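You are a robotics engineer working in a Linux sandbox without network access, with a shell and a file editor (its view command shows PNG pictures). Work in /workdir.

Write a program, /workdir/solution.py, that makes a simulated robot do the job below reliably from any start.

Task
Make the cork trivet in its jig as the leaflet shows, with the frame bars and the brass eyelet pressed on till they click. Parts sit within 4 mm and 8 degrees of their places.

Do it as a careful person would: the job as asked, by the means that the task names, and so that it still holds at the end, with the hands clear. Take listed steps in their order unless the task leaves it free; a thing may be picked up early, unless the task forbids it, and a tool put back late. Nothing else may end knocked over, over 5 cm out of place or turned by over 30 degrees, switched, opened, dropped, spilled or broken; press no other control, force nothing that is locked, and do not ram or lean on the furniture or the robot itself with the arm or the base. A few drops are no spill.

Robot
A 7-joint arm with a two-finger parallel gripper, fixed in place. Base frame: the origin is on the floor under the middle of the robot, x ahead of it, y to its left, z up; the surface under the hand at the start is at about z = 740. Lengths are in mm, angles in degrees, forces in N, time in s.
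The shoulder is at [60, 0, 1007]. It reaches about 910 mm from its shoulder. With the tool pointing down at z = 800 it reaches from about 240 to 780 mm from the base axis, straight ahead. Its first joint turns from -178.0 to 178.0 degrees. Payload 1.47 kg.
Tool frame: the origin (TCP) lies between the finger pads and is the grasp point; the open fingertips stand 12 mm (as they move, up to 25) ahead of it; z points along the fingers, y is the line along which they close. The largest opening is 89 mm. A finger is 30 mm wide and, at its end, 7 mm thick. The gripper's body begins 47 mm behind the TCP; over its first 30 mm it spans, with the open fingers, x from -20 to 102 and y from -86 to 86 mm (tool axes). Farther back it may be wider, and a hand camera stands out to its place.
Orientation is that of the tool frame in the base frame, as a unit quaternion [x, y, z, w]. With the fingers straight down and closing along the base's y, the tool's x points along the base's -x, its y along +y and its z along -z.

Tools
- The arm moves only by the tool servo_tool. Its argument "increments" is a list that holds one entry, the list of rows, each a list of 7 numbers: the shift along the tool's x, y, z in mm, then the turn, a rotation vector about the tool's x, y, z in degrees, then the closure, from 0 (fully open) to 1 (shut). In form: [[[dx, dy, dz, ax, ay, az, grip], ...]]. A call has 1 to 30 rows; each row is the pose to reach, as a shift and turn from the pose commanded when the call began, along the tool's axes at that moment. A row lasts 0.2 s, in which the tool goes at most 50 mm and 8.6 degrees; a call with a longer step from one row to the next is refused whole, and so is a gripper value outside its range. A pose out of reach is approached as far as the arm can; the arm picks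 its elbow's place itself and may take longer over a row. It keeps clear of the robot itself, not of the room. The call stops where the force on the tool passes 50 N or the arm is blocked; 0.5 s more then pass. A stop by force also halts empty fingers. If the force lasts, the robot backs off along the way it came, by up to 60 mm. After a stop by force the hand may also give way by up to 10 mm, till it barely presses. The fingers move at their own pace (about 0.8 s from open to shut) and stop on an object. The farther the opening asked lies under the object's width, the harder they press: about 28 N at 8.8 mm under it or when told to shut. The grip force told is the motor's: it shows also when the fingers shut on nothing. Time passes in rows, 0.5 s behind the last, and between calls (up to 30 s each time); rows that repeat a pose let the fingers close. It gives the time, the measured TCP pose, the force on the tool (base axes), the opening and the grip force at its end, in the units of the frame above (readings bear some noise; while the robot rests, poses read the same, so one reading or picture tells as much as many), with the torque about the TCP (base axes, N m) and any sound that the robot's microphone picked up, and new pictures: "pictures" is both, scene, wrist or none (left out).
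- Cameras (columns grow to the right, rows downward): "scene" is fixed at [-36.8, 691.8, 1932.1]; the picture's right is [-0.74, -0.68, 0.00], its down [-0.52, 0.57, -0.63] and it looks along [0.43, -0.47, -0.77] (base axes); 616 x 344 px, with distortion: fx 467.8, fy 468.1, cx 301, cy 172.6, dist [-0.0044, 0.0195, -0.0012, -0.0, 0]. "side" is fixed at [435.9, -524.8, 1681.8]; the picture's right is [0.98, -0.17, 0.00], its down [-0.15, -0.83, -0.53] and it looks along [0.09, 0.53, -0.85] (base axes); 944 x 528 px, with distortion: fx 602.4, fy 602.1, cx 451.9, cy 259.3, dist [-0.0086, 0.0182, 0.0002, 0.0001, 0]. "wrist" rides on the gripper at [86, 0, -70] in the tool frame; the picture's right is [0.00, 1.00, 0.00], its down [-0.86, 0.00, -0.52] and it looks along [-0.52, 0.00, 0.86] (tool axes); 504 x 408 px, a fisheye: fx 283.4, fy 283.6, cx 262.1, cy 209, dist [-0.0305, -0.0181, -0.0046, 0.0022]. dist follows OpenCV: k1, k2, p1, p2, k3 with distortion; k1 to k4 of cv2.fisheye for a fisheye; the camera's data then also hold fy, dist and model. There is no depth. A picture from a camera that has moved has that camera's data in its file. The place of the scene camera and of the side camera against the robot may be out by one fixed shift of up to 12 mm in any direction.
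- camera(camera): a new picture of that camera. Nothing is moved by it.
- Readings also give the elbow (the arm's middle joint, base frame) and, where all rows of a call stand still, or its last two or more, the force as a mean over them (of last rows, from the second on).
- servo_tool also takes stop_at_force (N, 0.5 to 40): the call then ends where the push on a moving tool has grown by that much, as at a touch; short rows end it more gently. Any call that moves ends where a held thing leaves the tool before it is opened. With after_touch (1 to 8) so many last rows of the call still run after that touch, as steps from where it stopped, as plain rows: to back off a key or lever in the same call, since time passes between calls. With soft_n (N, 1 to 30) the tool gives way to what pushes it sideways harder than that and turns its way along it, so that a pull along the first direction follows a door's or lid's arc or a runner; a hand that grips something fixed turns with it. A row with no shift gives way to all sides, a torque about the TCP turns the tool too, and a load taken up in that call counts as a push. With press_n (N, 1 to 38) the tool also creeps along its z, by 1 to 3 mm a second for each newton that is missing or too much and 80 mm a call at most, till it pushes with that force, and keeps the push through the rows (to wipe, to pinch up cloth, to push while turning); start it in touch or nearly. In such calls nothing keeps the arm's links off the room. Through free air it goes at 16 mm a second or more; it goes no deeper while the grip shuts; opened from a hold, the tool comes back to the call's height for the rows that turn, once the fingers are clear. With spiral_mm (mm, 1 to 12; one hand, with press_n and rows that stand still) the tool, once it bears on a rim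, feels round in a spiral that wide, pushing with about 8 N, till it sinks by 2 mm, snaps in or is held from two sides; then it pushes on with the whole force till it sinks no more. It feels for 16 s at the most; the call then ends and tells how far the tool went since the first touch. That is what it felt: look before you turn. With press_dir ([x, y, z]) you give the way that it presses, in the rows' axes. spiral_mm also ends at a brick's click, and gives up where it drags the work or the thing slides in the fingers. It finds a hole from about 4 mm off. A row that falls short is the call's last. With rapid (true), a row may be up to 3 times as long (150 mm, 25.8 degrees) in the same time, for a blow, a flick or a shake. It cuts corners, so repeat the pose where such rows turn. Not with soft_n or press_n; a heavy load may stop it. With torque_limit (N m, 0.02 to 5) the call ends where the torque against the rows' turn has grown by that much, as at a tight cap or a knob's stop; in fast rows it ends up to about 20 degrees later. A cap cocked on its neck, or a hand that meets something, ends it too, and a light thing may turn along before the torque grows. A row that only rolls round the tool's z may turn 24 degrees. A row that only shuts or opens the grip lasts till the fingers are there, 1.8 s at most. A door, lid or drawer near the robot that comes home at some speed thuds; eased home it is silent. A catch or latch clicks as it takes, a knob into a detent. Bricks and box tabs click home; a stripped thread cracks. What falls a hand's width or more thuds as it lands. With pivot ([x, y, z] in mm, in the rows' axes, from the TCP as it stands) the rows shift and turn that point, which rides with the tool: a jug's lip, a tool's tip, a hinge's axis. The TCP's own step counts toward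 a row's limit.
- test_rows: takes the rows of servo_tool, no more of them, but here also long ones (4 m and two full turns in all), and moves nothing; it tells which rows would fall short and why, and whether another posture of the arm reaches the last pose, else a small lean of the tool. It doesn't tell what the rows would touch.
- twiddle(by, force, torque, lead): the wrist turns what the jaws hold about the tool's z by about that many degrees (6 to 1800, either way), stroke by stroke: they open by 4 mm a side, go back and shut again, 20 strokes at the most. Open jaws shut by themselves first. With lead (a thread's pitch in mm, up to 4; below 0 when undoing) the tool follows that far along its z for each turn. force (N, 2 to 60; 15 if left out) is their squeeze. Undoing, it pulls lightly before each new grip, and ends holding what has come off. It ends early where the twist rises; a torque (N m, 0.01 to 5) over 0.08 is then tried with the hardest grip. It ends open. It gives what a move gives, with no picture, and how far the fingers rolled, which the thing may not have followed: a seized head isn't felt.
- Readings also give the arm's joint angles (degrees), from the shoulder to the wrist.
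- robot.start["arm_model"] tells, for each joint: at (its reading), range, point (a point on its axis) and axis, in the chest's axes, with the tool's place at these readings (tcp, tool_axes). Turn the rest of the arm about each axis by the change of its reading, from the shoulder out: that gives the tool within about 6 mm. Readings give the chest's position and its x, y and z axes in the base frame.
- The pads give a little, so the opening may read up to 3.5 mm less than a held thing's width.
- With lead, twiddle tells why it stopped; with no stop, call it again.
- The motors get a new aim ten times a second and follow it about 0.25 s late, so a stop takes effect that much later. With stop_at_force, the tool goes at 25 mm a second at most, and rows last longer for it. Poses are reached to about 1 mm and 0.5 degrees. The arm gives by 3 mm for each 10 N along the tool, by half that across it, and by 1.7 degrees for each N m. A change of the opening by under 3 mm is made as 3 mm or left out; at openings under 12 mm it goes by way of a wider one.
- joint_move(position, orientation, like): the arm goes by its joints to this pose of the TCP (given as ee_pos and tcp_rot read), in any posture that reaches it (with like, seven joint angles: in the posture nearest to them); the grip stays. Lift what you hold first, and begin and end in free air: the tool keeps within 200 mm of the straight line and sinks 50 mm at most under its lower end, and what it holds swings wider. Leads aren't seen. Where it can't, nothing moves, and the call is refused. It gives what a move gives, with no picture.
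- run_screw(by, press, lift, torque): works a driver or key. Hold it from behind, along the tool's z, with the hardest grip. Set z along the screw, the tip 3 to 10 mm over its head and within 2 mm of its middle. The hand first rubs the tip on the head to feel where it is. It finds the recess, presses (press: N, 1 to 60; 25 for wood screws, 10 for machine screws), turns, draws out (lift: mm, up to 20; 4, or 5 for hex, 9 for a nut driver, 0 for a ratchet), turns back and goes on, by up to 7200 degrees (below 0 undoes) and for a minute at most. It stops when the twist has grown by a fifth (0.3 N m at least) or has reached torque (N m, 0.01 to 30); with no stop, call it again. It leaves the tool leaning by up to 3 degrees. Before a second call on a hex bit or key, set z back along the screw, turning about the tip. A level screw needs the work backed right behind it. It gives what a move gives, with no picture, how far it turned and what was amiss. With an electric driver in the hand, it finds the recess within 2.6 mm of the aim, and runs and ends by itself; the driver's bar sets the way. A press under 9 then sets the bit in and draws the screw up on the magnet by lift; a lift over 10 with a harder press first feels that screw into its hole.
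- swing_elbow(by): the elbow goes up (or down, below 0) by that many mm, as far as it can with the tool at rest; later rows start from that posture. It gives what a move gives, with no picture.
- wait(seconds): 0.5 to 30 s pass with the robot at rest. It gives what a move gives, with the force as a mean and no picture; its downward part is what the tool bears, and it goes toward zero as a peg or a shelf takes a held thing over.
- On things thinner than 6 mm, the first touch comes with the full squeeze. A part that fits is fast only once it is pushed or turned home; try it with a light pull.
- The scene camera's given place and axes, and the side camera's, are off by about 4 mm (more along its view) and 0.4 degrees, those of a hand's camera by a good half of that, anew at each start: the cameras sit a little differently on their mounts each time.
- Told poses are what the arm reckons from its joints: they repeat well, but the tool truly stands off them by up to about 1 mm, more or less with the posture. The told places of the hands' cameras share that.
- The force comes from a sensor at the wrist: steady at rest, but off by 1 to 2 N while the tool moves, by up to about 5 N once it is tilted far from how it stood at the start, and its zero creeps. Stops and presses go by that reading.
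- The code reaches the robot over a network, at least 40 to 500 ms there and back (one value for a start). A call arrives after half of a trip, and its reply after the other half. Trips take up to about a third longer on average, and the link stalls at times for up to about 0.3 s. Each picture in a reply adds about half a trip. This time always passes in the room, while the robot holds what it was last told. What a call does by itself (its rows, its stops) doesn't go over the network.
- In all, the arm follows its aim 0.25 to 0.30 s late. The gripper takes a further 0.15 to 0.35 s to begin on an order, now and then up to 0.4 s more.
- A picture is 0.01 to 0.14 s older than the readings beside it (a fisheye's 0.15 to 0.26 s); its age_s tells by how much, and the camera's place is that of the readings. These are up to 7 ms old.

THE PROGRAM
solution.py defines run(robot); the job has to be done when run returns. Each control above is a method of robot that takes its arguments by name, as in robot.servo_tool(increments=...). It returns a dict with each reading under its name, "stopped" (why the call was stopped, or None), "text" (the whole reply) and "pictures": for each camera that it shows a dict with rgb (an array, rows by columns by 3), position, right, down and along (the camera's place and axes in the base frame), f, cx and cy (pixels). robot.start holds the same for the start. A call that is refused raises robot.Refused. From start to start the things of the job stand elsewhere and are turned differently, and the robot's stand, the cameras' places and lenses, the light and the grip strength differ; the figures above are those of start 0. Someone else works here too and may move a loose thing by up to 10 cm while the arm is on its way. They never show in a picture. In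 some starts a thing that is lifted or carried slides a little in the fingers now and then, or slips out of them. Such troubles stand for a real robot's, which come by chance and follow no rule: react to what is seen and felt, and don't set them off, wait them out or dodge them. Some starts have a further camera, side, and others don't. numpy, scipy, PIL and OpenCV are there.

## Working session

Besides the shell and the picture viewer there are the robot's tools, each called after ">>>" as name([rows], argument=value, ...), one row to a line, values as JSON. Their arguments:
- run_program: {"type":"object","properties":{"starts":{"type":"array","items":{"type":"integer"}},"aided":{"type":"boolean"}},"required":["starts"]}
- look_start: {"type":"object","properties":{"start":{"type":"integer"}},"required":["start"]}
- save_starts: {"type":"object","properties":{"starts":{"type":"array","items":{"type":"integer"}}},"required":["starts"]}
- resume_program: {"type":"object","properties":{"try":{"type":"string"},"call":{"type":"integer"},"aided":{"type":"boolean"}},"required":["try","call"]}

Start 0 reads:
time_s: 0.0
ee_pos: [391.0, -275.6, 1075.1]
tcp_rot: [-0.001, 1.0, 0.001, 0.001]
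force: [0.0, 0.0, 0.0]
torque: [0.0, 0.0, 0.0]
finger_gap: 89.0
grip_force: 0.0
joint angles: [-34.3, -9.4, -5.1, 109.3, -0.7, 80.1, 140.8]
elbow: [61.0, -6.1, 1305.1]
chest position: [0.0, -0.2, 1007.0]
chest axes: [[1.0, 0.0, 0.0], [0.0, 1.0, 0.0], [0.0, 0.0, 1.0]]
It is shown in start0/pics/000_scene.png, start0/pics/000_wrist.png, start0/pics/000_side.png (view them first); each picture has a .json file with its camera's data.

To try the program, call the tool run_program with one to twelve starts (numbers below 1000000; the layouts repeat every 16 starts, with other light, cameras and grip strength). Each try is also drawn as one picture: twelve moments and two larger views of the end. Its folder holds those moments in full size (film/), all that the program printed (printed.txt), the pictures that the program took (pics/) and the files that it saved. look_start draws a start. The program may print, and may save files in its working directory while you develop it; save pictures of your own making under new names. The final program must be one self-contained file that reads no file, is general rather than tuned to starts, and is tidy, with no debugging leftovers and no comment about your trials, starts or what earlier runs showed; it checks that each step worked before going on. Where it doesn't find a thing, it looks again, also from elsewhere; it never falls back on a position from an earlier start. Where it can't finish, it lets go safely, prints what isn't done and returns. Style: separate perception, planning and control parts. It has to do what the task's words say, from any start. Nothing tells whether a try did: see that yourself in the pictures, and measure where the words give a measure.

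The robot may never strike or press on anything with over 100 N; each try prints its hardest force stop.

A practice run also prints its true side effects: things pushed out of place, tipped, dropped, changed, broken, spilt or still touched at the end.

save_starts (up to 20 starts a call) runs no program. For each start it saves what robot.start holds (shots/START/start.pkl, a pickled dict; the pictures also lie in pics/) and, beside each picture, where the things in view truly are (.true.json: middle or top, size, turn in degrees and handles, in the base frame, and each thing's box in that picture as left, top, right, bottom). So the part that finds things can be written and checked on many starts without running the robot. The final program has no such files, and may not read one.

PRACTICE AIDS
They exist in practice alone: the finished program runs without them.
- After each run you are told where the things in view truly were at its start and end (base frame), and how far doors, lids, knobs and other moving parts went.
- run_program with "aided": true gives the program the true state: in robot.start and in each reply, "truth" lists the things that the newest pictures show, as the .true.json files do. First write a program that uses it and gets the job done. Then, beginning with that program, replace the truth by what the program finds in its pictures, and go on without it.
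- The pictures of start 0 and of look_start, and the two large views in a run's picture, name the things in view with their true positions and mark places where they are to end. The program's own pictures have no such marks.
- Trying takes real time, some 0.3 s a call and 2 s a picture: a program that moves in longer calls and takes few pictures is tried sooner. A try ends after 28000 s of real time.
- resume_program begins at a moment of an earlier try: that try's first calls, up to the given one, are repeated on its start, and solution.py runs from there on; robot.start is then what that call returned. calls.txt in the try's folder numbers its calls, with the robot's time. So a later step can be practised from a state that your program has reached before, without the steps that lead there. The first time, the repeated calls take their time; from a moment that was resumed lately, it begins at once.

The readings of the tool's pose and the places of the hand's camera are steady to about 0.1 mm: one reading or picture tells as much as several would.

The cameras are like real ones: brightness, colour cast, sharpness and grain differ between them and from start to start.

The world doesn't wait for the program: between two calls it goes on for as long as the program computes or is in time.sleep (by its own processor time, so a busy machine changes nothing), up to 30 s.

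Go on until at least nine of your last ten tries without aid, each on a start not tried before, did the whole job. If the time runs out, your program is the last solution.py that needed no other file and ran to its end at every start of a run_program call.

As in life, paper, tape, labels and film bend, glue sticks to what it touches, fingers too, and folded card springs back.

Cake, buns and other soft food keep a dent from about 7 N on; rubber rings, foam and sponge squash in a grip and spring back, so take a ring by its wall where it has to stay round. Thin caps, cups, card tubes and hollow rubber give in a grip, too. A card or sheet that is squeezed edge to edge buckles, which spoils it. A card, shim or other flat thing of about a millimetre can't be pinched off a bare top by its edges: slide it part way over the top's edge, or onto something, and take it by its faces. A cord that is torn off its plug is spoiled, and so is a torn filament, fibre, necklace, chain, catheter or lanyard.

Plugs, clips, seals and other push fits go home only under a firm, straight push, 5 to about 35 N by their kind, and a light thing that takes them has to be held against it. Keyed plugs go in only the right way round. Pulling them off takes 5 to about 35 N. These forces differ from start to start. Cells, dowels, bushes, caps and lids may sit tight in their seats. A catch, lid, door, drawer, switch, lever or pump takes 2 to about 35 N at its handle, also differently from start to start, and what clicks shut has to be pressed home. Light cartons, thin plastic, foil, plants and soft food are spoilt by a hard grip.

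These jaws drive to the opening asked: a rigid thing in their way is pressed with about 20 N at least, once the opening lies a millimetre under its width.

```bash
cd /workdir; ls -laR . | head -50; for f in start0/pics/*.json; do echo $f; cat $f; echo; done; nproc; free -g; python3 -V
```

```text
.:
total 16
drwxr-xr-x  4 agent agent 4096 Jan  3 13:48 .
drwxr-xr-x 22 root  root  4096 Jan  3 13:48 ..
drwxr-xr-x  2 agent agent 4096 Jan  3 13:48 pics
drwxr-xr-x  3 agent agent 4096 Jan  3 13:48 start0

./pics:
total 8
drwxr-xr-x 2 agent agent 4096 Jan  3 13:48 .
drwxr-xr-x 4 agent agent 4096 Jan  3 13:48 ..

./start0:
total 12
drwxr-xr-x 3 agent agent 4096 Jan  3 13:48 .
drwxr-xr-x 4 agent agent 4096 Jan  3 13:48 ..
drwxr-xr-x 2 agent agent 4096 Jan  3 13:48 pics

./start0/pics:
total 1128
drwxr-xr-x 2 agent agent   4096 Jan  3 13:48 .
drwxr-xr-x 3 agent agent   4096 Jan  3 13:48 ..
-rw-r--r-- 1 agent agent    274 Jan  1  1970 000_scene.json
-rw-r--r-- 1 agent agent 274781 Jan  1  1970 000_scene.png
-rw-r--r-- 1 agent agent    275 Jan  1  1970 000_side.json
-rw-r--r-- 1 agent agent 597420 Jan  1  1970 000_side.png
-rw-r--r-- 1 agent agent    269 Jan  1  1970 000_wrist.json
-rw-r--r-- 1 agent agent 254967 Jan  1  1970 000_wrist.png
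start0/pics/000_scene.json
{"position": [-36.8, 691.8, 1932.1], "right": [-0.7368, -0.6761, 0.0], "down": [-0.5228, 0.5697, -0.6341], "along": [0.4287, -0.4672, -0.7732], "f": 467.8, "cx": 301.0, "cy": 172.6, "fy": 468.1, "dist": [-0.0044, 0.0195, -0.0012, -0.0, 0], "model": "radial", "age_s": 0.093}
start0/pics/000_side.json
{"position": [435.9, -524.8, 1681.8], "right": [0.9847, -0.1741, 0.0], "down": [-0.1473, -0.8328, -0.5336], "along": [0.0929, 0.5254, -0.8458], "f": 602.4, "cx": 451.9, "cy": 259.3, "fy": 602.1, "dist": [-0.0086, 0.0182, 0.0002, 0.0001, 0], "model": "radial", "age_s": 0.121}
start0/pics/000_wrist.json
{"position": [305.1, -273.8, 1146.7], "right": [-0.001, 1.0, 0.0025], "down": [0.855, -0.0004, 0.5187], "along": [0.5187, 0.0027, -0.855], "f": 283.4, "cx": 262.1, "cy": 209.0, "fy": 283.6, "dist": [-0.0305, -0.0181, -0.0046, 0.0022], "model": "fisheye", "age_s": 0.22}
2
               total        used        free      shared  buff/cache   available
Mem:               3           0           3           0           0           3
Swap:              0           0           0
Python 3.13.15
```

View /workdir/start0/pics/000_scene.png

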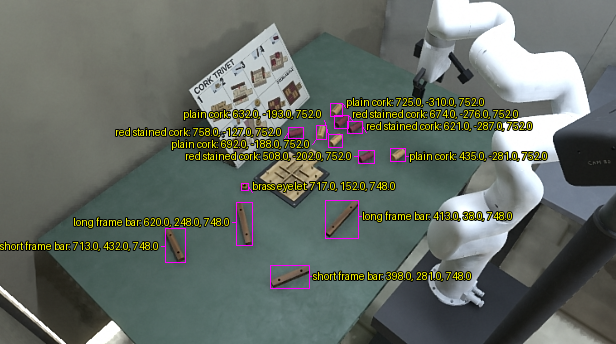

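View /workdir/start0/pics/000_wrist.png

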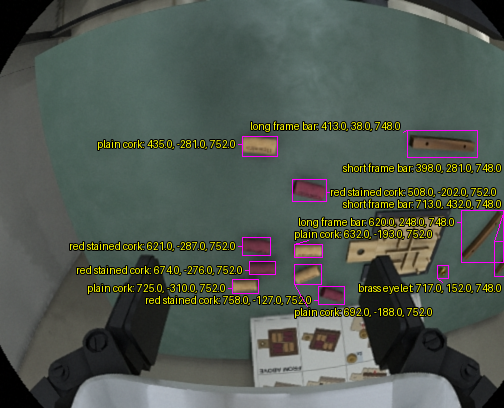

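View /workdir/start0/pics/000_side.png

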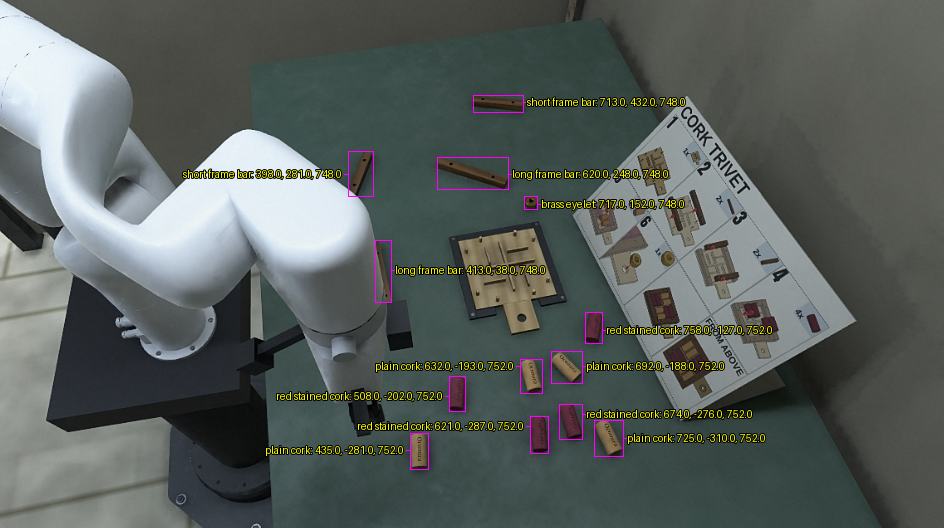

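>>> save_starts(starts=[0,1,2,3,4,5,6,7,8,9,10,11,12,13,14,15])

```text
shots/0: start.pkl, pics/000_scene.true.json, pics/000_wrist.true.json, pics/000_side.true.json
shots/1: start.pkl, pics/000_scene.true.json, pics/000_wrist.true.json, pics/000_side.true.json
shots/2: start.pkl, pics/000_scene.true.json, pics/000_wrist.true.json, pics/000_side.true.json
shots/3: start.pkl, pics/000_scene.true.json, pics/000_wrist.true.json, pics/000_side.true.json
shots/4: start.pkl, pics/000_scene.true.json, pics/000_wrist.true.json, pics/000_side.true.json
shots/5: start.pkl, pics/000_scene.true.json, pics/000_wrist.true.json, pics/000_side.true.json
shots/6: start.pkl, pics/000_scene.true.json, pics/000_wrist.true.json, pics/000_side.true.json
shots/7: start.pkl, pics/000_scene.true.json, pics/000_wrist.true.json, pics/000_side.true.json
shots/8: start.pkl, pics/000_scene.true.json, pics/000_wrist.true.json, pics/000_side.true.json
shots/9: start.pkl, pics/000_scene.true.json, pics/000_wrist.true.json, pics/000_side.true.json
shots/10: start.pkl, pics/000_scene.true.json, pics/000_wrist.true.json, pics/000_side.true.json
shots/11: start.pkl, pics/000_scene.true.json, pics/000_wrist.true.json, pics/000_side.true.json
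shots/12: start.pkl, pics/000_scene.true.json, pics/000_wrist.true.json, pics/000_side.true.json
shots/13: start.pkl, pics/000_scene.true.json, pics/000_wrist.true.json, pics/000_side.true.json
shots/14: start.pkl, pics/000_scene.true.json, pics/000_wrist.true.json, pics/000_side.true.json
shots/15: start.pkl, pics/000_scene.true.json, pics/000_wrist.true.json, pics/000_side.true.json
```

```bash
cd /workdir; ls -R shots | head -40; cat shots/0/pics/*side*.true.json 2>/dev/null || cat shots/0/*side*.true.json
```

```text
shots:
0
1
10
11
12
13
14
15
2
3
4
5
6
7
8
9

shots/0:
pics
start.pkl

shots/0/pics:
000_scene.json
000_scene.png
000_scene.true.json
000_side.json
000_side.png
000_side.true.json
000_wrist.json
000_wrist.png
000_wrist.true.json

shots/1:
pics
start.pkl

shots/1/pics:
000_scene.json
000_scene.png
{"time_s": 0.0, "things": [{"name": "red stained cork", "centre": [508.0, -202.0, 752.0], "size": [49.0, 24.0, 24.0], "yaw": -104.0, "tilt": 10, "foot_top_z": [738.0, 766.0], "box": [449, 376, 465, 411]}, {"name": "red stained cork", "centre": [621.0, -287.0, 752.0], "size": [49.0, 24.0, 24.0], "yaw": -99.0, "tilt": 10, "foot_top_z": [738.0, 766.0], "box": [530, 416, 548, 453]}, {"name": "red stained cork", "centre": [674.0, -276.0, 752.0], "size": [49.0, 24.0, 24.0], "yaw": -89.0, "tilt": 10, "foot_top_z": [738.0, 766.0], "box": [559, 404, 582, 439]}, {"name": "red stained cork", "centre": [758.0, -127.0, 752.0], "size": [49.0, 24.0, 24.0], "yaw": -115.0, "tilt": 10, "foot_top_z": [738.0, 766.0], "box": [585, 312, 602, 343]}, {"name": "plain cork", "centre": [435.0, -281.0, 752.0], "size": [49.0, 24.0, 24.0], "yaw": -96.0, "tilt": 10, "foot_top_z": [738.0, 766.0], "box": [410, 433, 428, 469]}, {"name": "plain cork", "centre": [632.0, -193.0, 752.0], "size": [49.0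, 24.0, 24.0], "yaw": -89.0, "tilt": 10, "foot_top_z": [738.0, 766.0], "box": [520, 359, 542, 393]}, {"name": "plain cork", "centre": [692.0, -188.0, 752.0], "size": [49.0, 24.0, 24.0], "yaw": -60.0, "tilt": 10, "foot_top_z": [738.0, 766.0], "box": [551, 351, 582, 383]}, {"name": "plain cork", "centre": [725.0, -310.0, 752.0], "size": [49.0, 24.0, 24.0], "yaw": -81.0, "tilt": 10, "foot_top_z": [738.0, 766.0], "box": [594, 420, 623, 456]}, {"name": "long frame bar", "centre": [413.0, 38.0, 748.0], "size": [146.0, 18.0, 16.0], "yaw": -87.0, "tilt": 0, "foot_top_z": [740.0, 756.0], "box": [375, 240, 391, 302]}, {"name": "short frame bar", "centre": [398.0, 281.0, 748.0], "size": [18.0, 109.0, 16.0], "yaw": -23.0, "tilt": 0, "foot_top_z": [740.0, 756.0], "box": [348, 151, 373, 196]}, {"name": "long frame bar", "centre": [620.0, 248.0, 748.0], "size": [146.0, 18.0, 16.0], "yaw": 148.0, "tilt": 0, "foot_top_z": [740.0, 756.0], "box": [437, 157, 508, 189]}, {"name": "short frame bar", "centre": [713.0, 432.0, 748.0], "size": [18.0, 109.0, 16.0], "yaw": -108.0, "tilt": 0, "foot_top_z": [740.0, 756.0], "box": [473, 95, 523, 112]}, {"name": "brass eyelet", "centre": [717.0, 152.0, 748.0], "size": [24.0, 23.0, 17.0], "yaw": 49.0, "tilt": 0, "foot_top_z": [740.0, 757.0], "box": [524, 196, 537, 209]}]}
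```

```bash
cd /workdir; cat > summ.py <<'E'
import pickle, json, glob, numpy as np
for s in range(16):
    st=pickle.load(open(f'shots/{s}/start.pkl','rb'))
    if s==0:
        for k,v in st.items():
            if k!='pictures': print(k,':',v)
        print({k:(v if k!='rgb' else v.shape) for k,v in st['pictures']['wrist'].items()})
    print(s, st['ee_pos'], st['tcp_rot'], {k:v['rgb'].shape for k,v in st['pictures'].items()}, round(st['pictures']['wrist']['f']), st['pictures']['wrist'].get('model'))
E
python3 summ.py
python3 - <<'E'
from PIL import Image
im=Image.open('/workdir/shots/0/pics/000_side.png').crop((430,80,870,440)).resize((1320,1080),Image.LANCZOS); im.save('/workdir/v.png')
E
```

```text
stopped : None
text : time_s: 0.0
ee_pos: [391.0, -275.6, 1075.1]
tcp_rot: [-0.001, 1.0, 0.001, 0.001]
force: [0.0, 0.0, 0.0]
torque: [0.0, 0.0, 0.0]
finger_gap: 89.0
grip_force: 0.0
joint angles: [-34.3, -9.4, -5.1, 109.3, -0.7, 80.1, 140.8]
elbow: [61.0, -6.1, 1305.1]
chest position: [0.0, -0.2, 1007.0]
chest axes: [[1.0, 0.0, 0.0], [0.0, 1.0, 0.0], [0.0, 0.0, 1.0]]
time_s : 0.0
ee_pos : [391.0, -275.6, 1075.1]
tcp_rot : [-0.001, 1.0, 0.001, 0.001]
force : [0.0, 0.0, 0.0]
torque : [0.0, 0.0, 0.0]
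finger_gap : 89.0
grip_force : 0.0
joint angles : [-34.3, -9.4, -5.1, 109.3, -0.7, 80.1, 140.8]
elbow : [61.0, -6.1, 1305.1]
chest position : [0.0, -0.2, 1007.0]
chest axes : [[1.0, 0.0, 0.0], [0.0, 1.0, 0.0], [0.0, 0.0, 1.0]]
arm_model : {'at': [-34.29, -9.39, -5.07, 109.26, -0.71, 80.12, 140.77], 'range': [[-175.0, 175.0], [-116.0, 118.0], [-175.0, 175.0], [-3.0, 181.0], [-175.0, 175.0], [-95.0, 178.0], [-175.0, 175.0]], 'point': [[60.0, 0.0, 0.0], [60.0, 0.0, 0.0], [20.5, 26.9, 289.1], [60.5, -6.0, 297.6], [331.8, -228.3, 315.0], [331.8, -228.3, 315.0], [390.9, -276.1, 218.0]], 'axis': [[0.0, 0.0, 1.0], [0.5634, 0.8262, 0.0], [-0.1347, 0.0919, 0.9866], [0.6332, 0.7739, 0.0144], [0.764, -0.6219, -0.172], [0.6316, 0.7753, 0.0023], [0.001, 0.0021, -1.0]], 'slides': [False, False, False, False, False, False, False], 'tcp': [391.0, -275.7, 68.2], 'tool_axes': [[-1.0, -0.0011, -0.001], [-0.0011, 1.0, 0.0021], [0.001, 0.0021, -1.0]]}
{'position': array([ 305.1, -273.8, 1146.7]), 'right': array([-0.001 ,  1.    ,  0.0025]), 'down': array([ 8.550e-01, -4.000e-04,  5.187e-01]), 'along': array([ 0.5187,  0.0027, -0.855 ]), 'f': 283.4, 'cx': 262.1, 'cy': 209.0, 'fy': 283.6, 'dist': array([-0.0305, -0.0181, -0.0046,  0.0022]), 'model': 'fisheye', 'age_s': 0.22, 'rgb': (408, 504, 3)}
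0 [391.0, -275.6, 1075.1] [-0.001, 1.0, 0.001, 0.001] {'scene': (344, 616, 3), 'wrist': (408, 504, 3), 'side': (528, 944, 3)} 283 fisheye
1 [448.2, 114.7, 1001.7] [0.001, 1.0, 0.0, 0.0] {'scene': (344, 616, 3), 'wrist': (408, 504, 3), 'side': (528, 944, 3)} 283 fisheye
2 [455.9, 80.7, 1009.4] [0.001, 1.0, 0.0, 0.0] {'scene': (344, 616, 3), 'wrist': (408, 504, 3), 'side': (528, 944, 3)} 283 fisheye
3 [462.7, -16.7, 1006.1] [-0.001, 1.0, 0.0, 0.0] {'scene': (344, 616, 3), 'wrist': (408, 504, 3), 'side': (528, 944, 3)} 283 fisheye
4 [308.1, -401.0, 978.4] [0.0, 1.0, 0.0, 0.0] {'scene': (344, 616, 3), 'wrist': (408, 504, 3), 'side': (528, 944, 3)} 283 fisheye
5 [509.3, -160.2, 979.6] [-0.001, 1.0, 0.0, 0.0] {'scene': (344, 616, 3), 'wrist': (408, 504, 3), 'side': (528, 944, 3)} 283 fisheye
6 [248.7, 417.7, 988.7] [0.001, 1.0, 0.003, -0.002] {'scene': (344, 616, 3), 'wrist': (408, 504, 3), 'side': (528, 944, 3)} 283 fisheye
7 [376.1, 120.1, 1085.6] [0.0, 1.0, 0.001, 0.0] {'scene': (344, 616, 3), 'wrist': (408, 504, 3), 'side': (528, 944, 3)} 283 fisheye
8 [376.8, 108.2, 1051.2] [0.0, 1.0, -0.002, 0.001] {'scene': (344, 616, 3), 'wrist': (408, 504, 3), 'side': (528, 944, 3)} 283 fisheye
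9 [300.0, -309.6, 1064.6] [0.0, 1.0, 0.0, 0.0] {'scene': (344, 616, 3), 'wrist': (408, 504, 3), 'side': (528, 944, 3)} 283 fisheye
10 [452.4, -284.4, 984.5] [0.0, 1.0, 0.0, 0.0] {'scene': (344, 616, 3), 'wrist': (408, 504, 3), 'side': (528, 944, 3)} 283 fisheye
11 [453.7, -3.0, 1056.7] [-0.001, 1.0, 0.0, 0.0] {'scene': (344, 616, 3), 'wrist': (408, 504, 3), 'side': (528, 944, 3)} 283 fisheye
12 [432.4, 214.8, 1019.7] [0.0, 1.0, 0.0, 0.0] {'scene': (344, 616, 3), 'wrist': (408, 504, 3), 'side': (528, 944, 3)} 283 fisheye
13 [427.5, -178.0, 1002.3] [-0.001, 1.0, 0.0, 0.0] {'scene': (344, 616, 3), 'wrist': (408, 504, 3), 'side': (528, 944, 3)} 283 fisheye
14 [482.3, 39.8, 998.5] [0.0, 1.0, -0.001, 0.0] {'scene': (344, 616, 3), 'wrist': (408, 504, 3), 'side': (528, 944, 3)} 283 fisheye
15 [436.5, -154.1, 1024.9] [0.0, 1.0, 0.0, 0.0] {'scene': (344, 616, 3), 'wrist': (408, 504, 3), 'side': (528, 944, 3)} 283 fisheye
```

View /workdir/v.png

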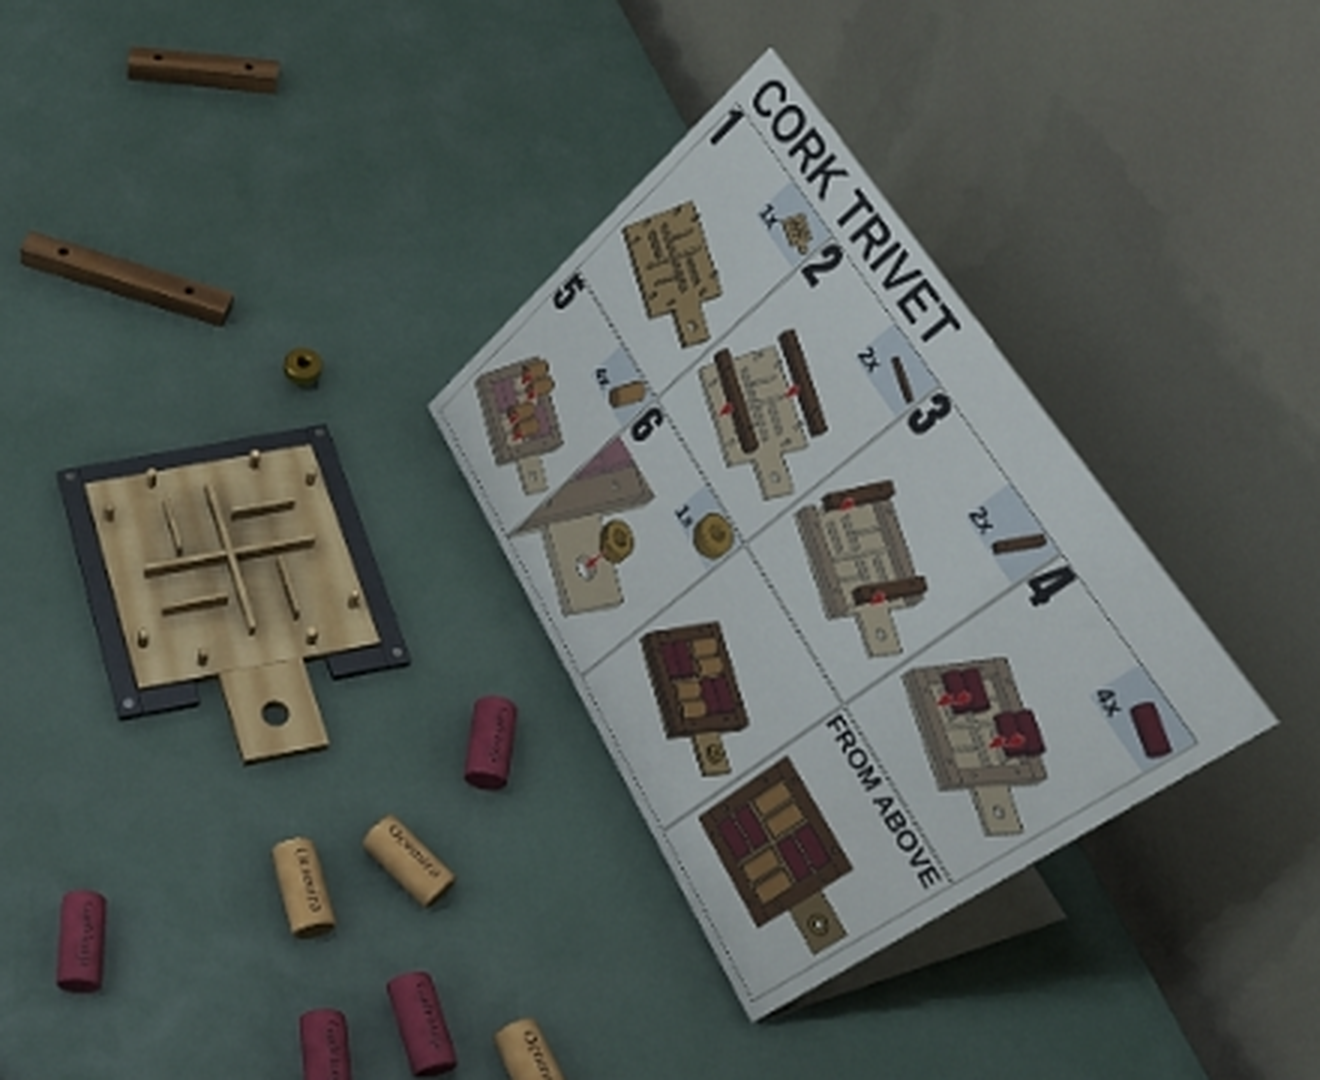

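```bash
cd /workdir; python3 - <<'E'
from PIL import Image, ImageDraw
for name,cam,sz in (('a','side',(944,528)),):
  for k in range(4):
    W=Image.new('RGB',(sz[0]*2,sz[1]*2))
    for i in range(4):
        s=k*4+i
        im=Image.open(f'shots/{s}/pics/000_{cam}.png').convert('RGB'); ImageDraw.Draw(im).text((5,5),str(s),fill='yellow')
        W.paste(im,((i%2)*sz[0],(i//2)*sz[1]))
    W.save(f'side{k}.png')
W=Image.new('RGB',(504*4,408*4))
for s in range(16):
    im=Image.open(f'shots/{s}/pics/000_wrist.png').convert('RGB'); ImageDraw.Draw(im).text((5,5),str(s),fill='yellow')
    W.paste(im,((s%4)*504,(s//4)*408))
W.save('wrists.png')
E
```

```text
(no output)
```

View /workdir/side0.png

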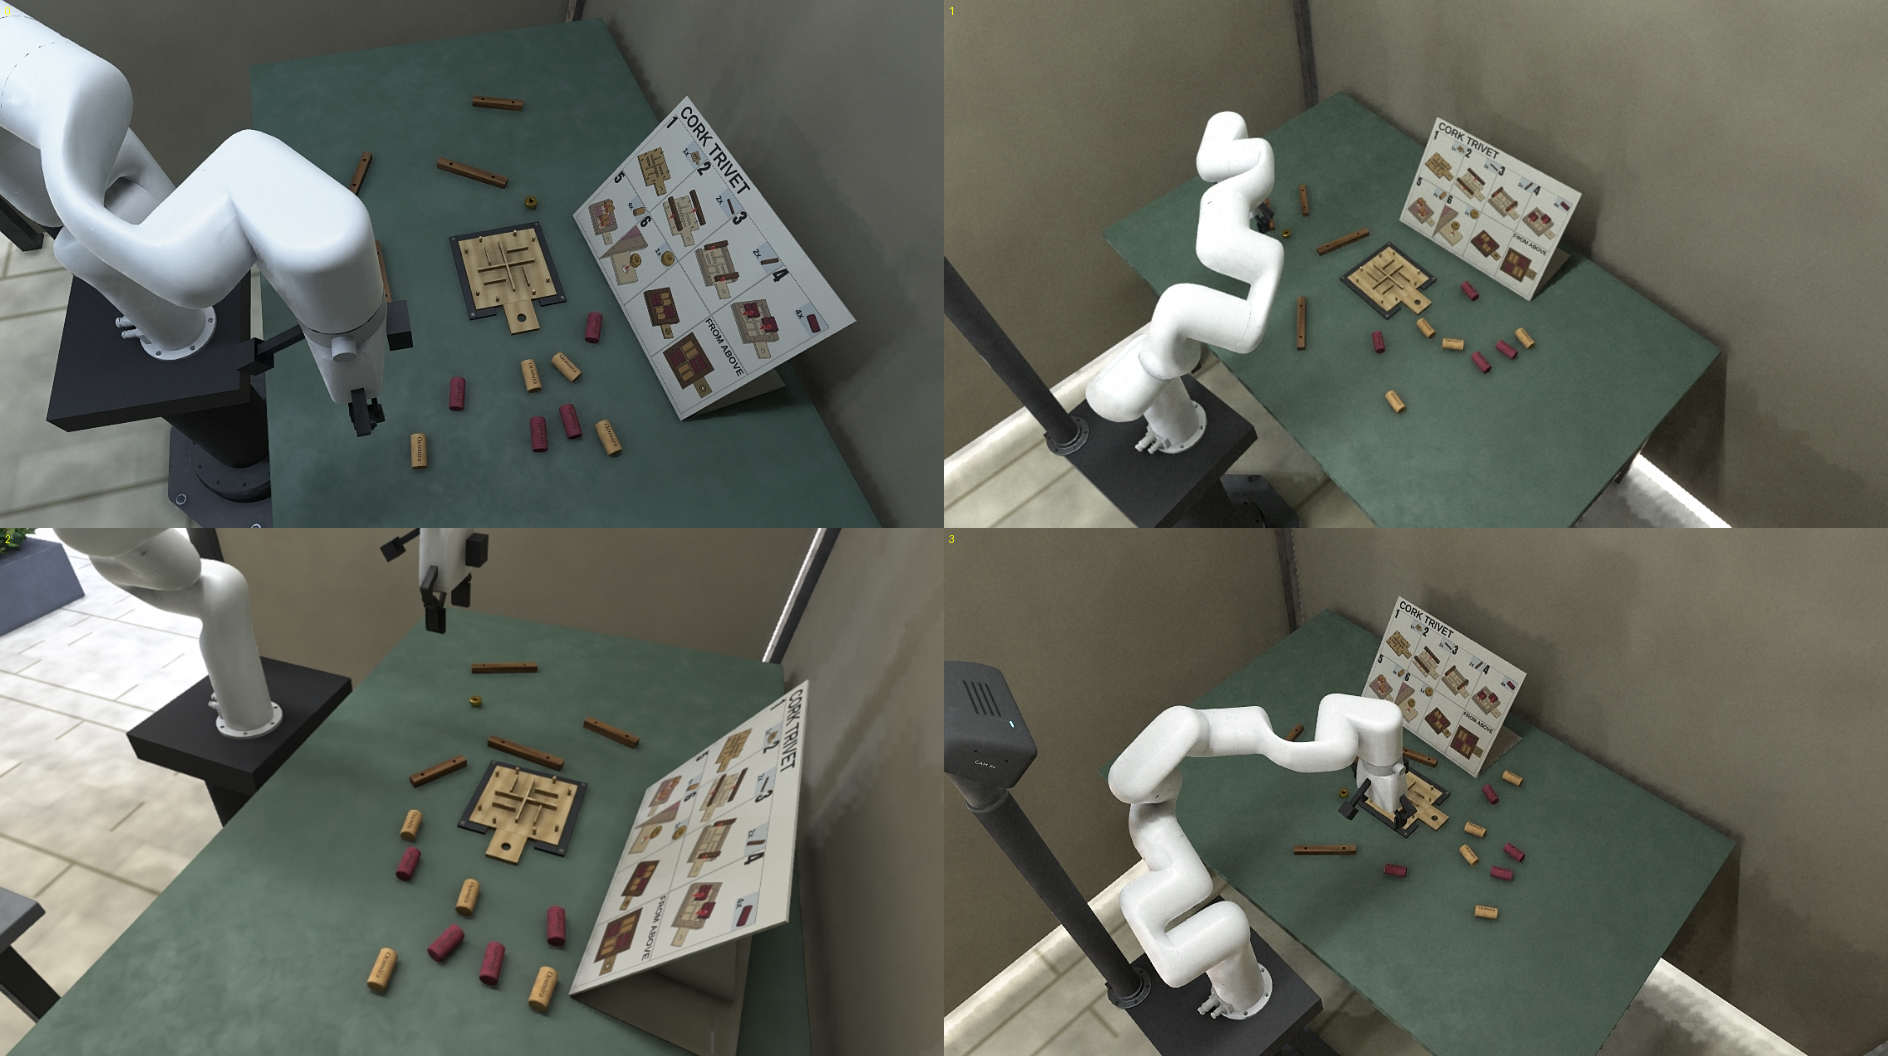

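View /workdir/wrists.png

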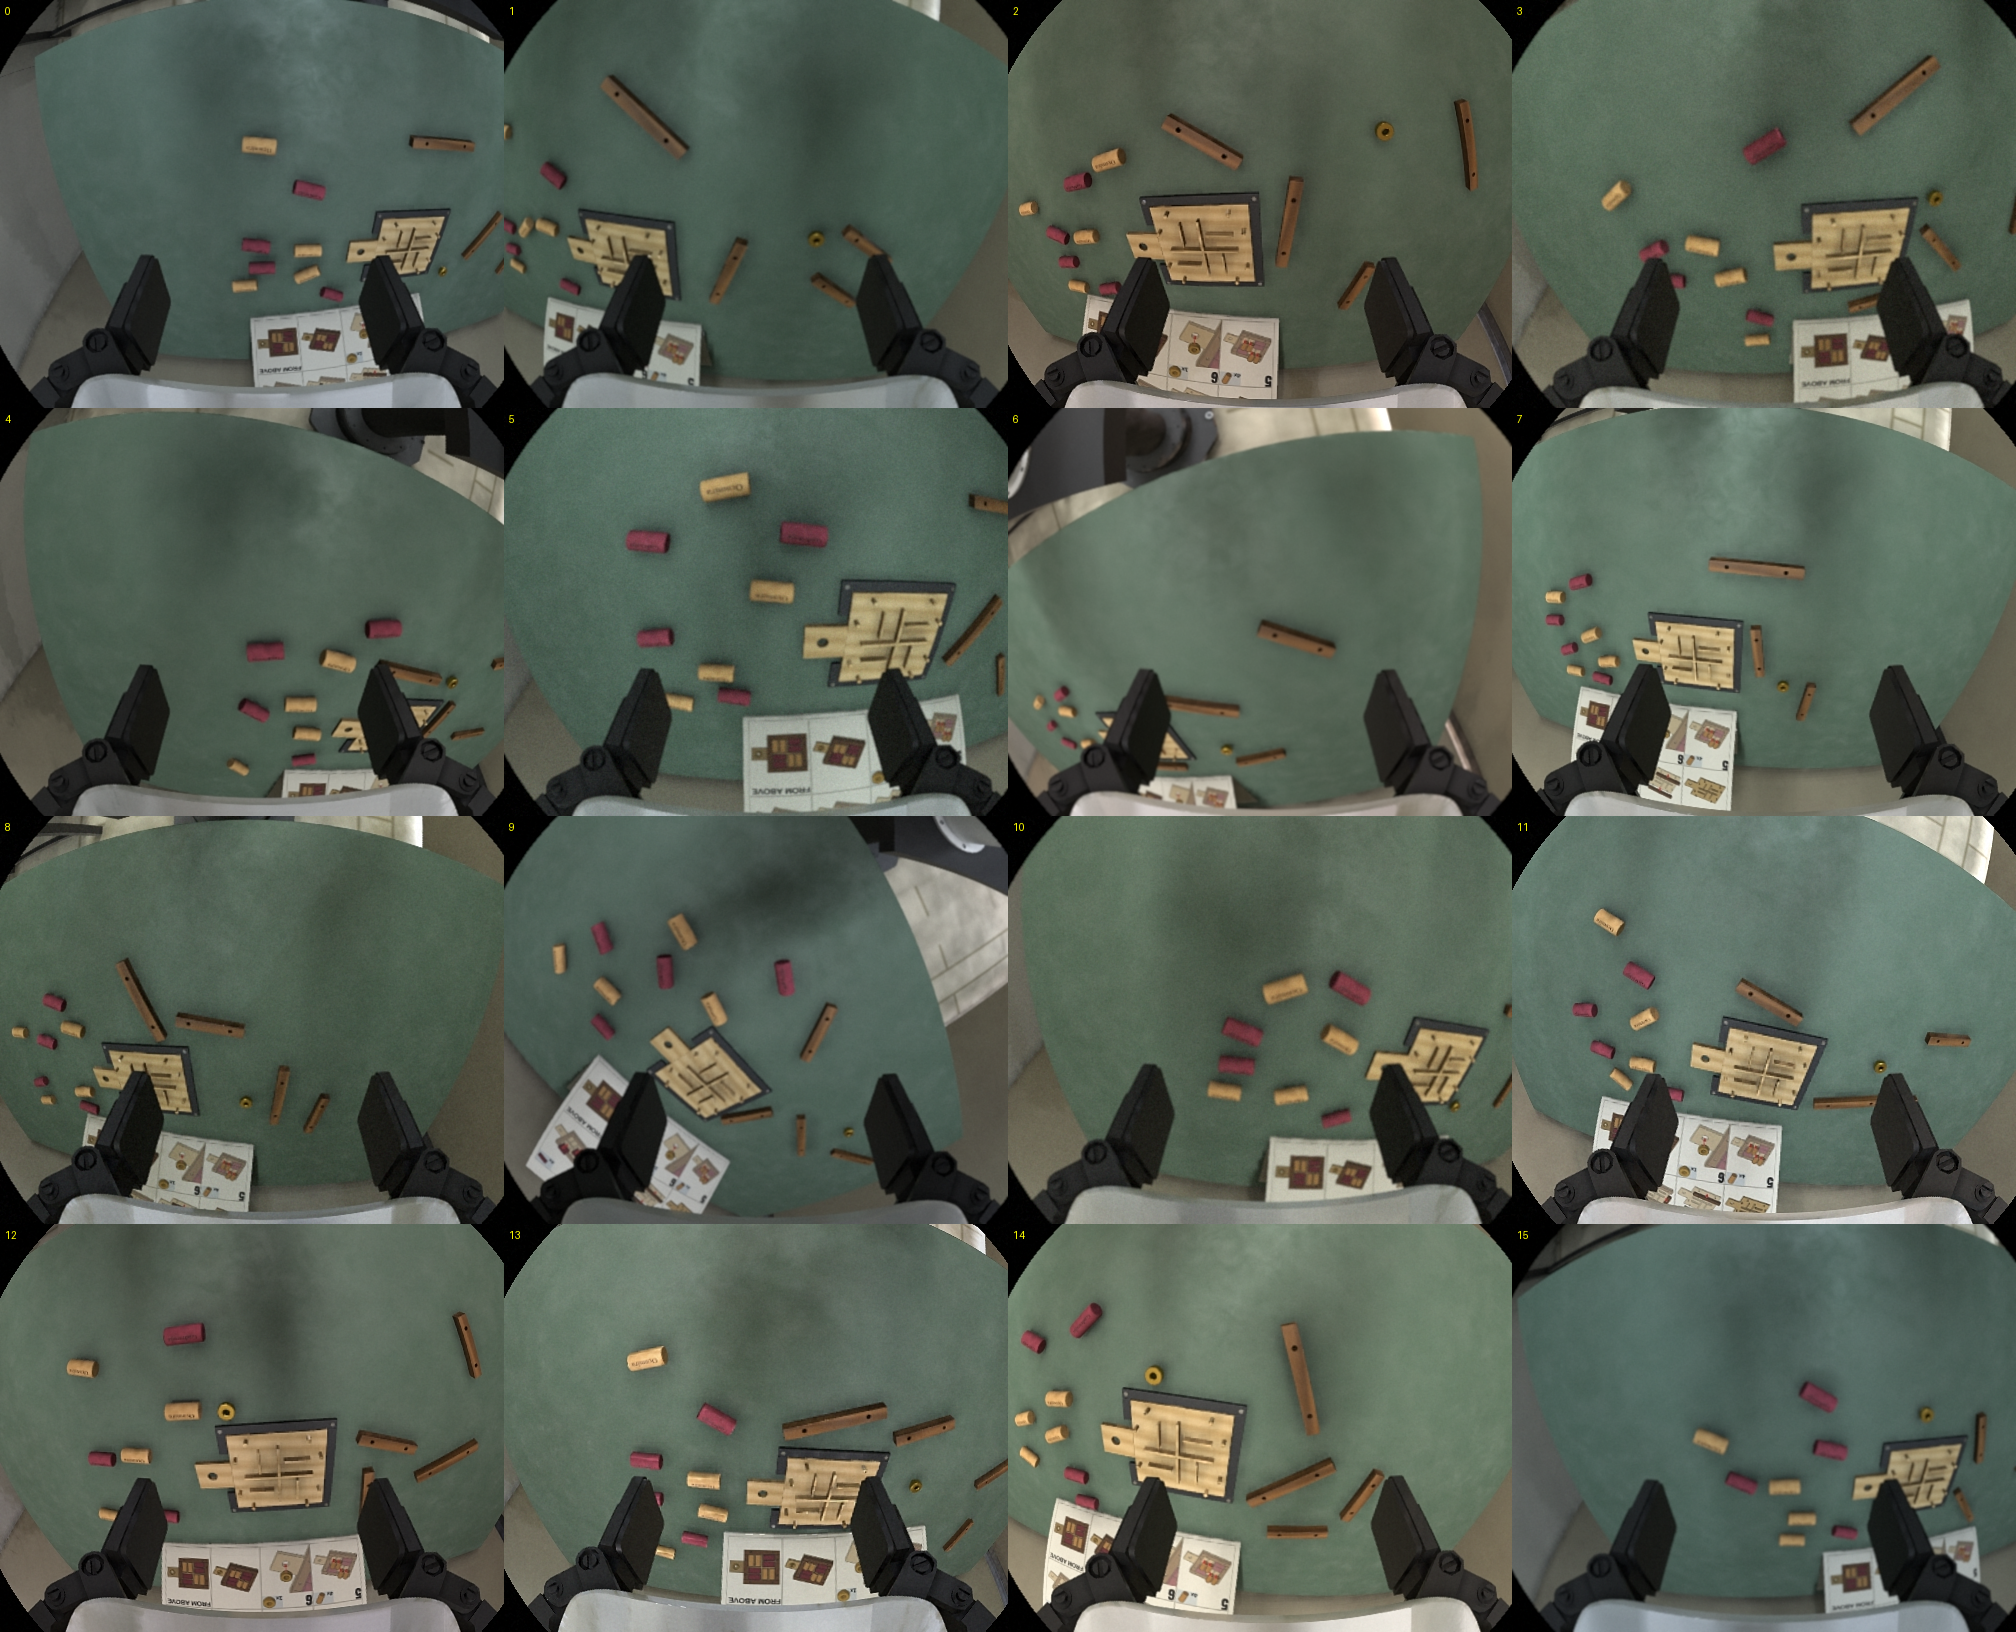

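```bash
cd /workdir; python3 - <<'E'
import json,glob
for s in range(16):
    seen={}
    for f in glob.glob(f'shots/{s}/pics/*.true.json'):
        for t in json.load(open(f))['things']:
            seen[(t['name'],tuple(t['centre']))]=t
    print(s, len(seen))
    for nm in ('long','short','brass','red','plain'):
        print('   ',nm,[(*map(int,t['centre']),int(t['yaw'])) for k,t in seen.items() if k[0].startswith(nm)], {tuple(t['size']) for k,t in seen.items() if k[0].startswith(nm)})
    o=[t for k,t in seen.items() if k[0].split()[0] not in ('long','short','brass','red','plain')]
    if o: print(o)
E
```

```text
0 13
    long [(413, 38, 748, -87), (620, 248, 748, 148)] {(146.0, 18.0, 16.0)}
    short [(398, 281, 748, -23), (713, 432, 748, -108)] {(18.0, 109.0, 16.0)}
    brass [(717, 152, 748, 49)] {(24.0, 23.0, 17.0)}
    red [(508, -202, 752, -104), (621, -287, 752, -99), (674, -276, 752, -89), (758, -127, 752, -115)] {(49.0, 24.0, 24.0)}
    plain [(435, -281, 752, -96), (632, -193, 752, -89), (692, -188, 752, -60), (725, -310, 752, -81)] {(49.0, 24.0, 24.0)}
1 14
    long [(423, -32, 748, -138), (680, 56, 748, -23)] {(146.0, 18.0, 16.0)}
    short [(727, 240, 748, -42), (629, 279, 748, 142)] {(18.0, 109.0, 16.0)}
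    brass [(607, 192, 748, 164)] {(24.0, 23.0, 17.0)}
    red [(493, -215, 752, -130), (596, -436, 752, -109), (661, -464, 752, -95), (749, -300, 752, -111)] {(49.0, 24.0, 24.0)}
    plain [(395, -343, 752, -108), (596, -357, 752, -59), (593, -280, 752, -106), (714, -481, 752, -111)] {(49.0, 24.0, 24.0)}
[{'name': 'trivet board', 'centre': [655.0, -141.0, 751.0], 'size': [203.0, 146.0, 23.0], 'yaw': -98.0, 'tilt': 0, 'foot_top_z': [740.0, 763.0], 'box': [285, 165, 347, 229]}]
2 14
    long [(596, 108, 748, -7), (462, 377, 748, 25)] {(146.0, 18.0, 16.0)}
    short [(728, 232, 748, 73), (471, -1, 748, -34)] {(18.0, 109.0, 16.0)}
    brass [(453, 225, 748, 80)] {(24.0, 23.0, 17.0)}
    red [(517, -214, 752, -83), (621, -316, 752, -108), (688, -319, 752, -83), (748, -234, 752, -75)] {(49.0, 24.0, 24.0)}
    plain [(563, -382, 752, -83), (486, -142, 752, -80), (621, -236, 752, -83), (757, -327, 752, -92)] {(49.0, 24.0, 24.0)}
[{'name': 'trivet board', 'centre': [636.0, -46.0, 751.0], 'size': [203.0, 146.0, 23.0], 'yaw': -88.0, 'tilt': 0, 'foot_top_z': [740.0, 763.0], 'box': [269, 161, 337, 219]}]
3 14
    long [(410, 131, 748, -45), (657, 277, 748, -129)] {(146.0, 18.0, 16.0)}
    short [(576, 456, 748, 105), (771, 173, 748, -162)] {(18.0, 109.0, 16.0)}
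    brass [(553, 220, 748, 125)] {(24.0, 23.0, 17.0)}
    red [(485, -29, 752, -57), (651, -208, 752, -62), (716, -193, 752, -89), (808, -44, 752, -112)] {(49.0, 24.0, 24.0)}
    plain [(550, -248, 752, -56), (636, -123, 752, -102), (700, -86, 752, -73), (887, -51, 752, -80)] {(49.0, 24.0, 24.0)}
[{'name': 'trivet board', 'centre': [653.0, 85.0, 751.0], 'size': [203.0, 146.0, 23.0], 'yaw': -86.0, 'tilt': 0, 'foot_top_z': [740.0, 763.0], 'box': [278, 135, 342, 194]}]
4 13
    long [(772, 156, 748, -100), (514, -155, 748, -107)] {(146.0, 18.0, 16.0)}
    short [(665, -21, 748, -108), (517, 125, 748, 0)] {(18.0, 109.0, 16.0)}
    brass [(545, -46, 748, 176)] {(24.0, 23.0, 17.0)}
    red [(421, -236, 752, -88), (456, -397, 752, -85), (579, -415, 752, -130), (750, -315, 752, -82)] {(49.0, 24.0, 24.0)}
    plain [(475, -295, 752, -109), (565, -340, 752, -93), (650, -321, 752, -102), (781, -454, 752, -142)] {(49.0, 24.0, 24.0)}
5 15
    long [(749, 338, 748, -143), (628, 175, 748, -32)] {(146.0, 18.0, 16.0)}
    short [(422, 155, 748, 7), (539, 371, 748, 72)] {(18.0, 109.0, 16.0)}
    brass [(604, 303, 748, 76)] {(24.0, 23.0, 17.0)}
    red [(498, -122, 752, -95), (501, -297, 752, -99), (635, -312, 752, -84), (742, -211, 752, -100)] {(49.0, 24.0, 24.0)}
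    plain [(446, -204, 752, -81), (567, -156, 752, -95), (693, -232, 752, -93), (761, -304, 752, -100)] {(49.0, 24.0, 24.0)}
[{'name': 'trivet board', 'centre': [641.0, -11.0, 751.0], 'size': [203.0, 146.0, 23.0], 'yaw': -89.0, 'tilt': 0, 'foot_top_z': [740.0, 763.0], 'box': [251, 155, 326, 210]}, {'name': 'trivet leaflet', 'centre': [888.0, 14.0, 873.0], 'size': [420.0, 193.0, 265.0], 'yaw': -87.0, 'tilt': 0, 'foot_top_z': [740.0, 1005.0], 'box': [132, 39, 290, 205]}]
6 13
    long [(523, 296, 748, 83), (766, 156, 748, -79)] {(146.0, 18.0, 16.0)}
    short [(382, 457, 748, -21), (688, 401, 748, 24)] {(18.0, 109.0, 16.0)}
    brass [(654, 334, 748, 101)] {(24.0, 23.0, 17.0)}
    red [(535, -25, 752, -58), (688, -171, 752, -54), (759, -145, 752, -99), (802, 32, 752, -79)] {(49.0, 24.0, 24.0)}
    plain [(592, -156, 752, -53), (596, -42, 752, -83), (724, -46, 752, -66), (854, -103, 752, -74)] {(49.0, 24.0, 24.0)}
7 14
    long [(449, 96, 748, 84), (792, 380, 748, -166)] {(146.0, 18.0, 16.0)}
    short [(749, 191, 748, 81), (612, 95, 748, -87)] {(18.0, 109.0, 16.0)}
    brass [(695, 142, 748, -64)] {(24.0, 23.0, 17.0)}
    red [(459, -238, 752, -83), (543, -357, 752, -91), (621, -345, 752, -74), (702, -274, 752, -100)] {(49.0, 24.0, 24.0)}
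    plain [(488, -327, 752, -94), (579, -254, 752, -72), (647, -232, 752, -84), (687, -357, 752, -93)] {(49.0, 24.0, 24.0)}
[{'name': 'trivet board', 'centre': [623.0, -53.0, 751.0], 'size': [203.0, 146.0, 23.0], 'yaw': -96.0, 'tilt': 0, 'foot_top_z': [740.0, 763.0], 'box': [261, 161, 340, 227]}]
8 13
    long [(474, -81, 748, 18), (676, 139, 748, -6)] {(146.0, 18.0, 16.0)}
    short [(517, 27, 748, -12), (728, 217, 748, -103)] {(18.0, 109.0, 16.0)}
    brass [(685, 78, 748, 73)] {(24.0, 23.0, 17.0)}
    red [(467, -274, 752, -110), (556, -342, 752, -104), (681, -442, 752, -75), (742, -299, 752, -103)] {(49.0, 24.0, 24.0)}
    plain [(535, -436, 752, -92), (525, -246, 752, -105), (689, -288, 752, -83), (745, -454, 752, -79)] {(49.0, 24.0, 24.0)}
9 14
    long [(850, -80, 748, -120), (742, -229, 748, 6)] {(146.0, 18.0, 16.0)}
    short [(666, -349, 748, -163), (462, -225, 748, 71)] {(18.0, 109.0, 16.0)}
    brass [(728, -121, 748, 51)] {(24.0, 23.0, 17.0)}
    red [(365, -284, 752, -170), (290, -565, 752, -166), (353, -461, 752, 177), (451, -606, 752, -145)] {(49.0, 24.0, 24.0)}
    plain [(294, -427, 752, -154), (416, -390, 752, -159), (380, -574, 752, -140), (312, -670, 752, 170)] {(49.0, 24.0, 24.0)}
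[{'name': 'trivet board', 'centre': [551.0, -436.0, 751.0], 'size': [203.0, 146.0, 23.0], 'yaw': -145.0, 'tilt': 0, 'foot_top_z': [740.0, 763.0], 'box': [234, 133, 299, 190]}]
10 14
    long [(530, 190, 748, 88), (783, -31, 748, -113)] {(146.0, 18.0, 16.0)}
    short [(728, 255, 748, -98), (560, 299, 748, 71)] {(18.0, 109.0, 16.0)}
    brass [(746, 85, 748, -28)] {(24.0, 23.0, 17.0)}
    red [(503, -189, 752, -119), (564, -321, 752, -116), (619, -332, 752, -97), (739, -173, 752, -70)] {(49.0, 24.0, 24.0)}
    plain [(504, -267, 752, -71), (577, -193, 752, -122), (678, -254, 752, -79), (670, -354, 752, -100)] {(49.0, 24.0, 24.0)}
[{'name': 'trivet board', 'centre': [641.0, -36.0, 751.0], 'size': [203.0, 146.0, 23.0], 'yaw': -97.0, 'tilt': 0, 'foot_top_z': [740.0, 763.0], 'box': [231, 158, 309, 214]}]
11 14
    long [(850, 315, 748, -163), (777, 146, 748, 90)] {(146.0, 18.0, 16.0)}
    short [(630, 329, 748, -5), (557, -10, 748, 146)] {(18.0, 109.0, 16.0)}
    brass [(682, 189, 748, 81)] {(24.0, 23.0, 17.0)}
    red [(505, -210, 752, -126), (562, -346, 752, -95), (648, -333, 752, -109), (751, -207, 752, -103)] {(49.0, 24.0, 24.0)}
    plain [(414, -250, 752, -126), (581, -218, 752, -66), (679, -249, 752, -100), (721, -315, 752, -141)] {(49.0, 24.0, 24.0)}
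[{'name': 'trivet board', 'centre': [683.0, -48.0, 751.0], 'size': [203.0, 146.0, 23.0], 'yaw': -104.0, 'tilt': 0, 'foot_top_z': [740.0, 763.0], 'box': [302, 166, 358, 225]}]
12 14
    long [(695, 403, 748, -170), (611, 557, 748, 119)] {(146.0, 18.0, 16.0)}
    short [(570, 413, 748, -11), (397, 529, 748, -55)] {(18.0, 109.0, 16.0)}
    brass [(516, 167, 748, 108)] {(24.0, 23.0, 17.0)}
    red [(408, 119, 752, -87), (603, -58, 752, -91), (796, -56, 752, -90), (731, 36, 752, -93)] {(49.0, 24.0, 24.0)}
    plain [(440, -47, 752, -102), (516, 107, 752, -88), (593, 15, 752, -92), (747, -94, 752, -95)] {(49.0, 24.0, 24.0)}
[{'name': 'trivet board', 'centre': [627.0, 213.0, 751.0], 'size': [203.0, 146.0, 23.0], 'yaw': -86.0, 'tilt': 0, 'foot_top_z': [740.0, 763.0], 'box': [300, 142, 376, 215]}]
13 14
    long [(520, -78, 748, -76), (634, 327, 748, 119)] {(146.0, 18.0, 16.0)}
    short [(535, 71, 748, 17), (841, 307, 748, 73)] {(18.0, 109.0, 16.0)}
    brass [(646, 89, 748, 65)] {(24.0, 23.0, 17.0)}
    red [(515, -238, 752, -124), (586, -357, 752, -95), (667, -375, 752, -94), (775, -310, 752, -105)] {(49.0, 24.0, 24.0)}
    plain [(427, -322, 752, -84), (621, -268, 752, -96), (695, -264, 752, -106), (830, -390, 752, -107)] {(49.0, 24.0, 24.0)}
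[{'name': 'trivet board', 'centre': [658.0, -102.0, 751.0], 'size': [203.0, 146.0, 23.0], 'yaw': -94.0, 'tilt': 0, 'foot_top_z': [740.0, 763.0], 'box': [259, 169, 343, 220]}]
14 14
    long [(520, 77, 748, -166), (683, 67, 748, -60)] {(146.0, 18.0, 16.0)}
    short [(716, 187, 748, -112), (800, 86, 748, -3)] {(18.0, 109.0, 16.0)}
    brass [(505, -107, 748, -17)] {(24.0, 23.0, 17.0)}
    red [(418, -202, 752, -60), (426, -325, 752, -121), (747, -323, 752, -96), (680, -317, 752, -101)] {(49.0, 24.0, 24.0)}
    plain [(558, -411, 752, -86), (527, -290, 752, -95), (592, -325, 752, -78), (644, -449, 752, -125)] {(49.0, 24.0, 24.0)}
[{'name': 'trivet board', 'centre': [620.0, -121.0, 751.0], 'size': [203.0, 146.0, 23.0], 'yaw': -101.0, 'tilt': 0, 'foot_top_z': [740.0, 763.0], 'box': [284, 172, 363, 235]}]
15 14
    long [(756, 276, 748, 44), (608, 458, 748, -30)] {(146.0, 18.0, 16.0)}
    short [(576, 229, 748, -69), (511, 403, 748, -174)] {(18.0, 109.0, 16.0)}
    brass [(527, 82, 748, -42)] {(24.0, 23.0, 17.0)}
    red [(503, -93, 752, -120), (589, -68, 752, -106), (653, -206, 752, -119), (789, -14, 752, -110)] {(49.0, 24.0, 24.0)}
    plain [(572, -246, 752, -117), (662, -136, 752, -89), (741, -103, 752, -93), (806, -118, 752, -93)] {(49.0, 24.0, 24.0)}
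[{'name': 'trivet board', 'centre': [666.0, 86.0, 751.0], 'size': [203.0, 146.0, 23.0], 'yaw': -86.0, 'tilt': 0, 'foot_top_z': [740.0, 763.0], 'box': [222, 160, 303, 213]}]
```

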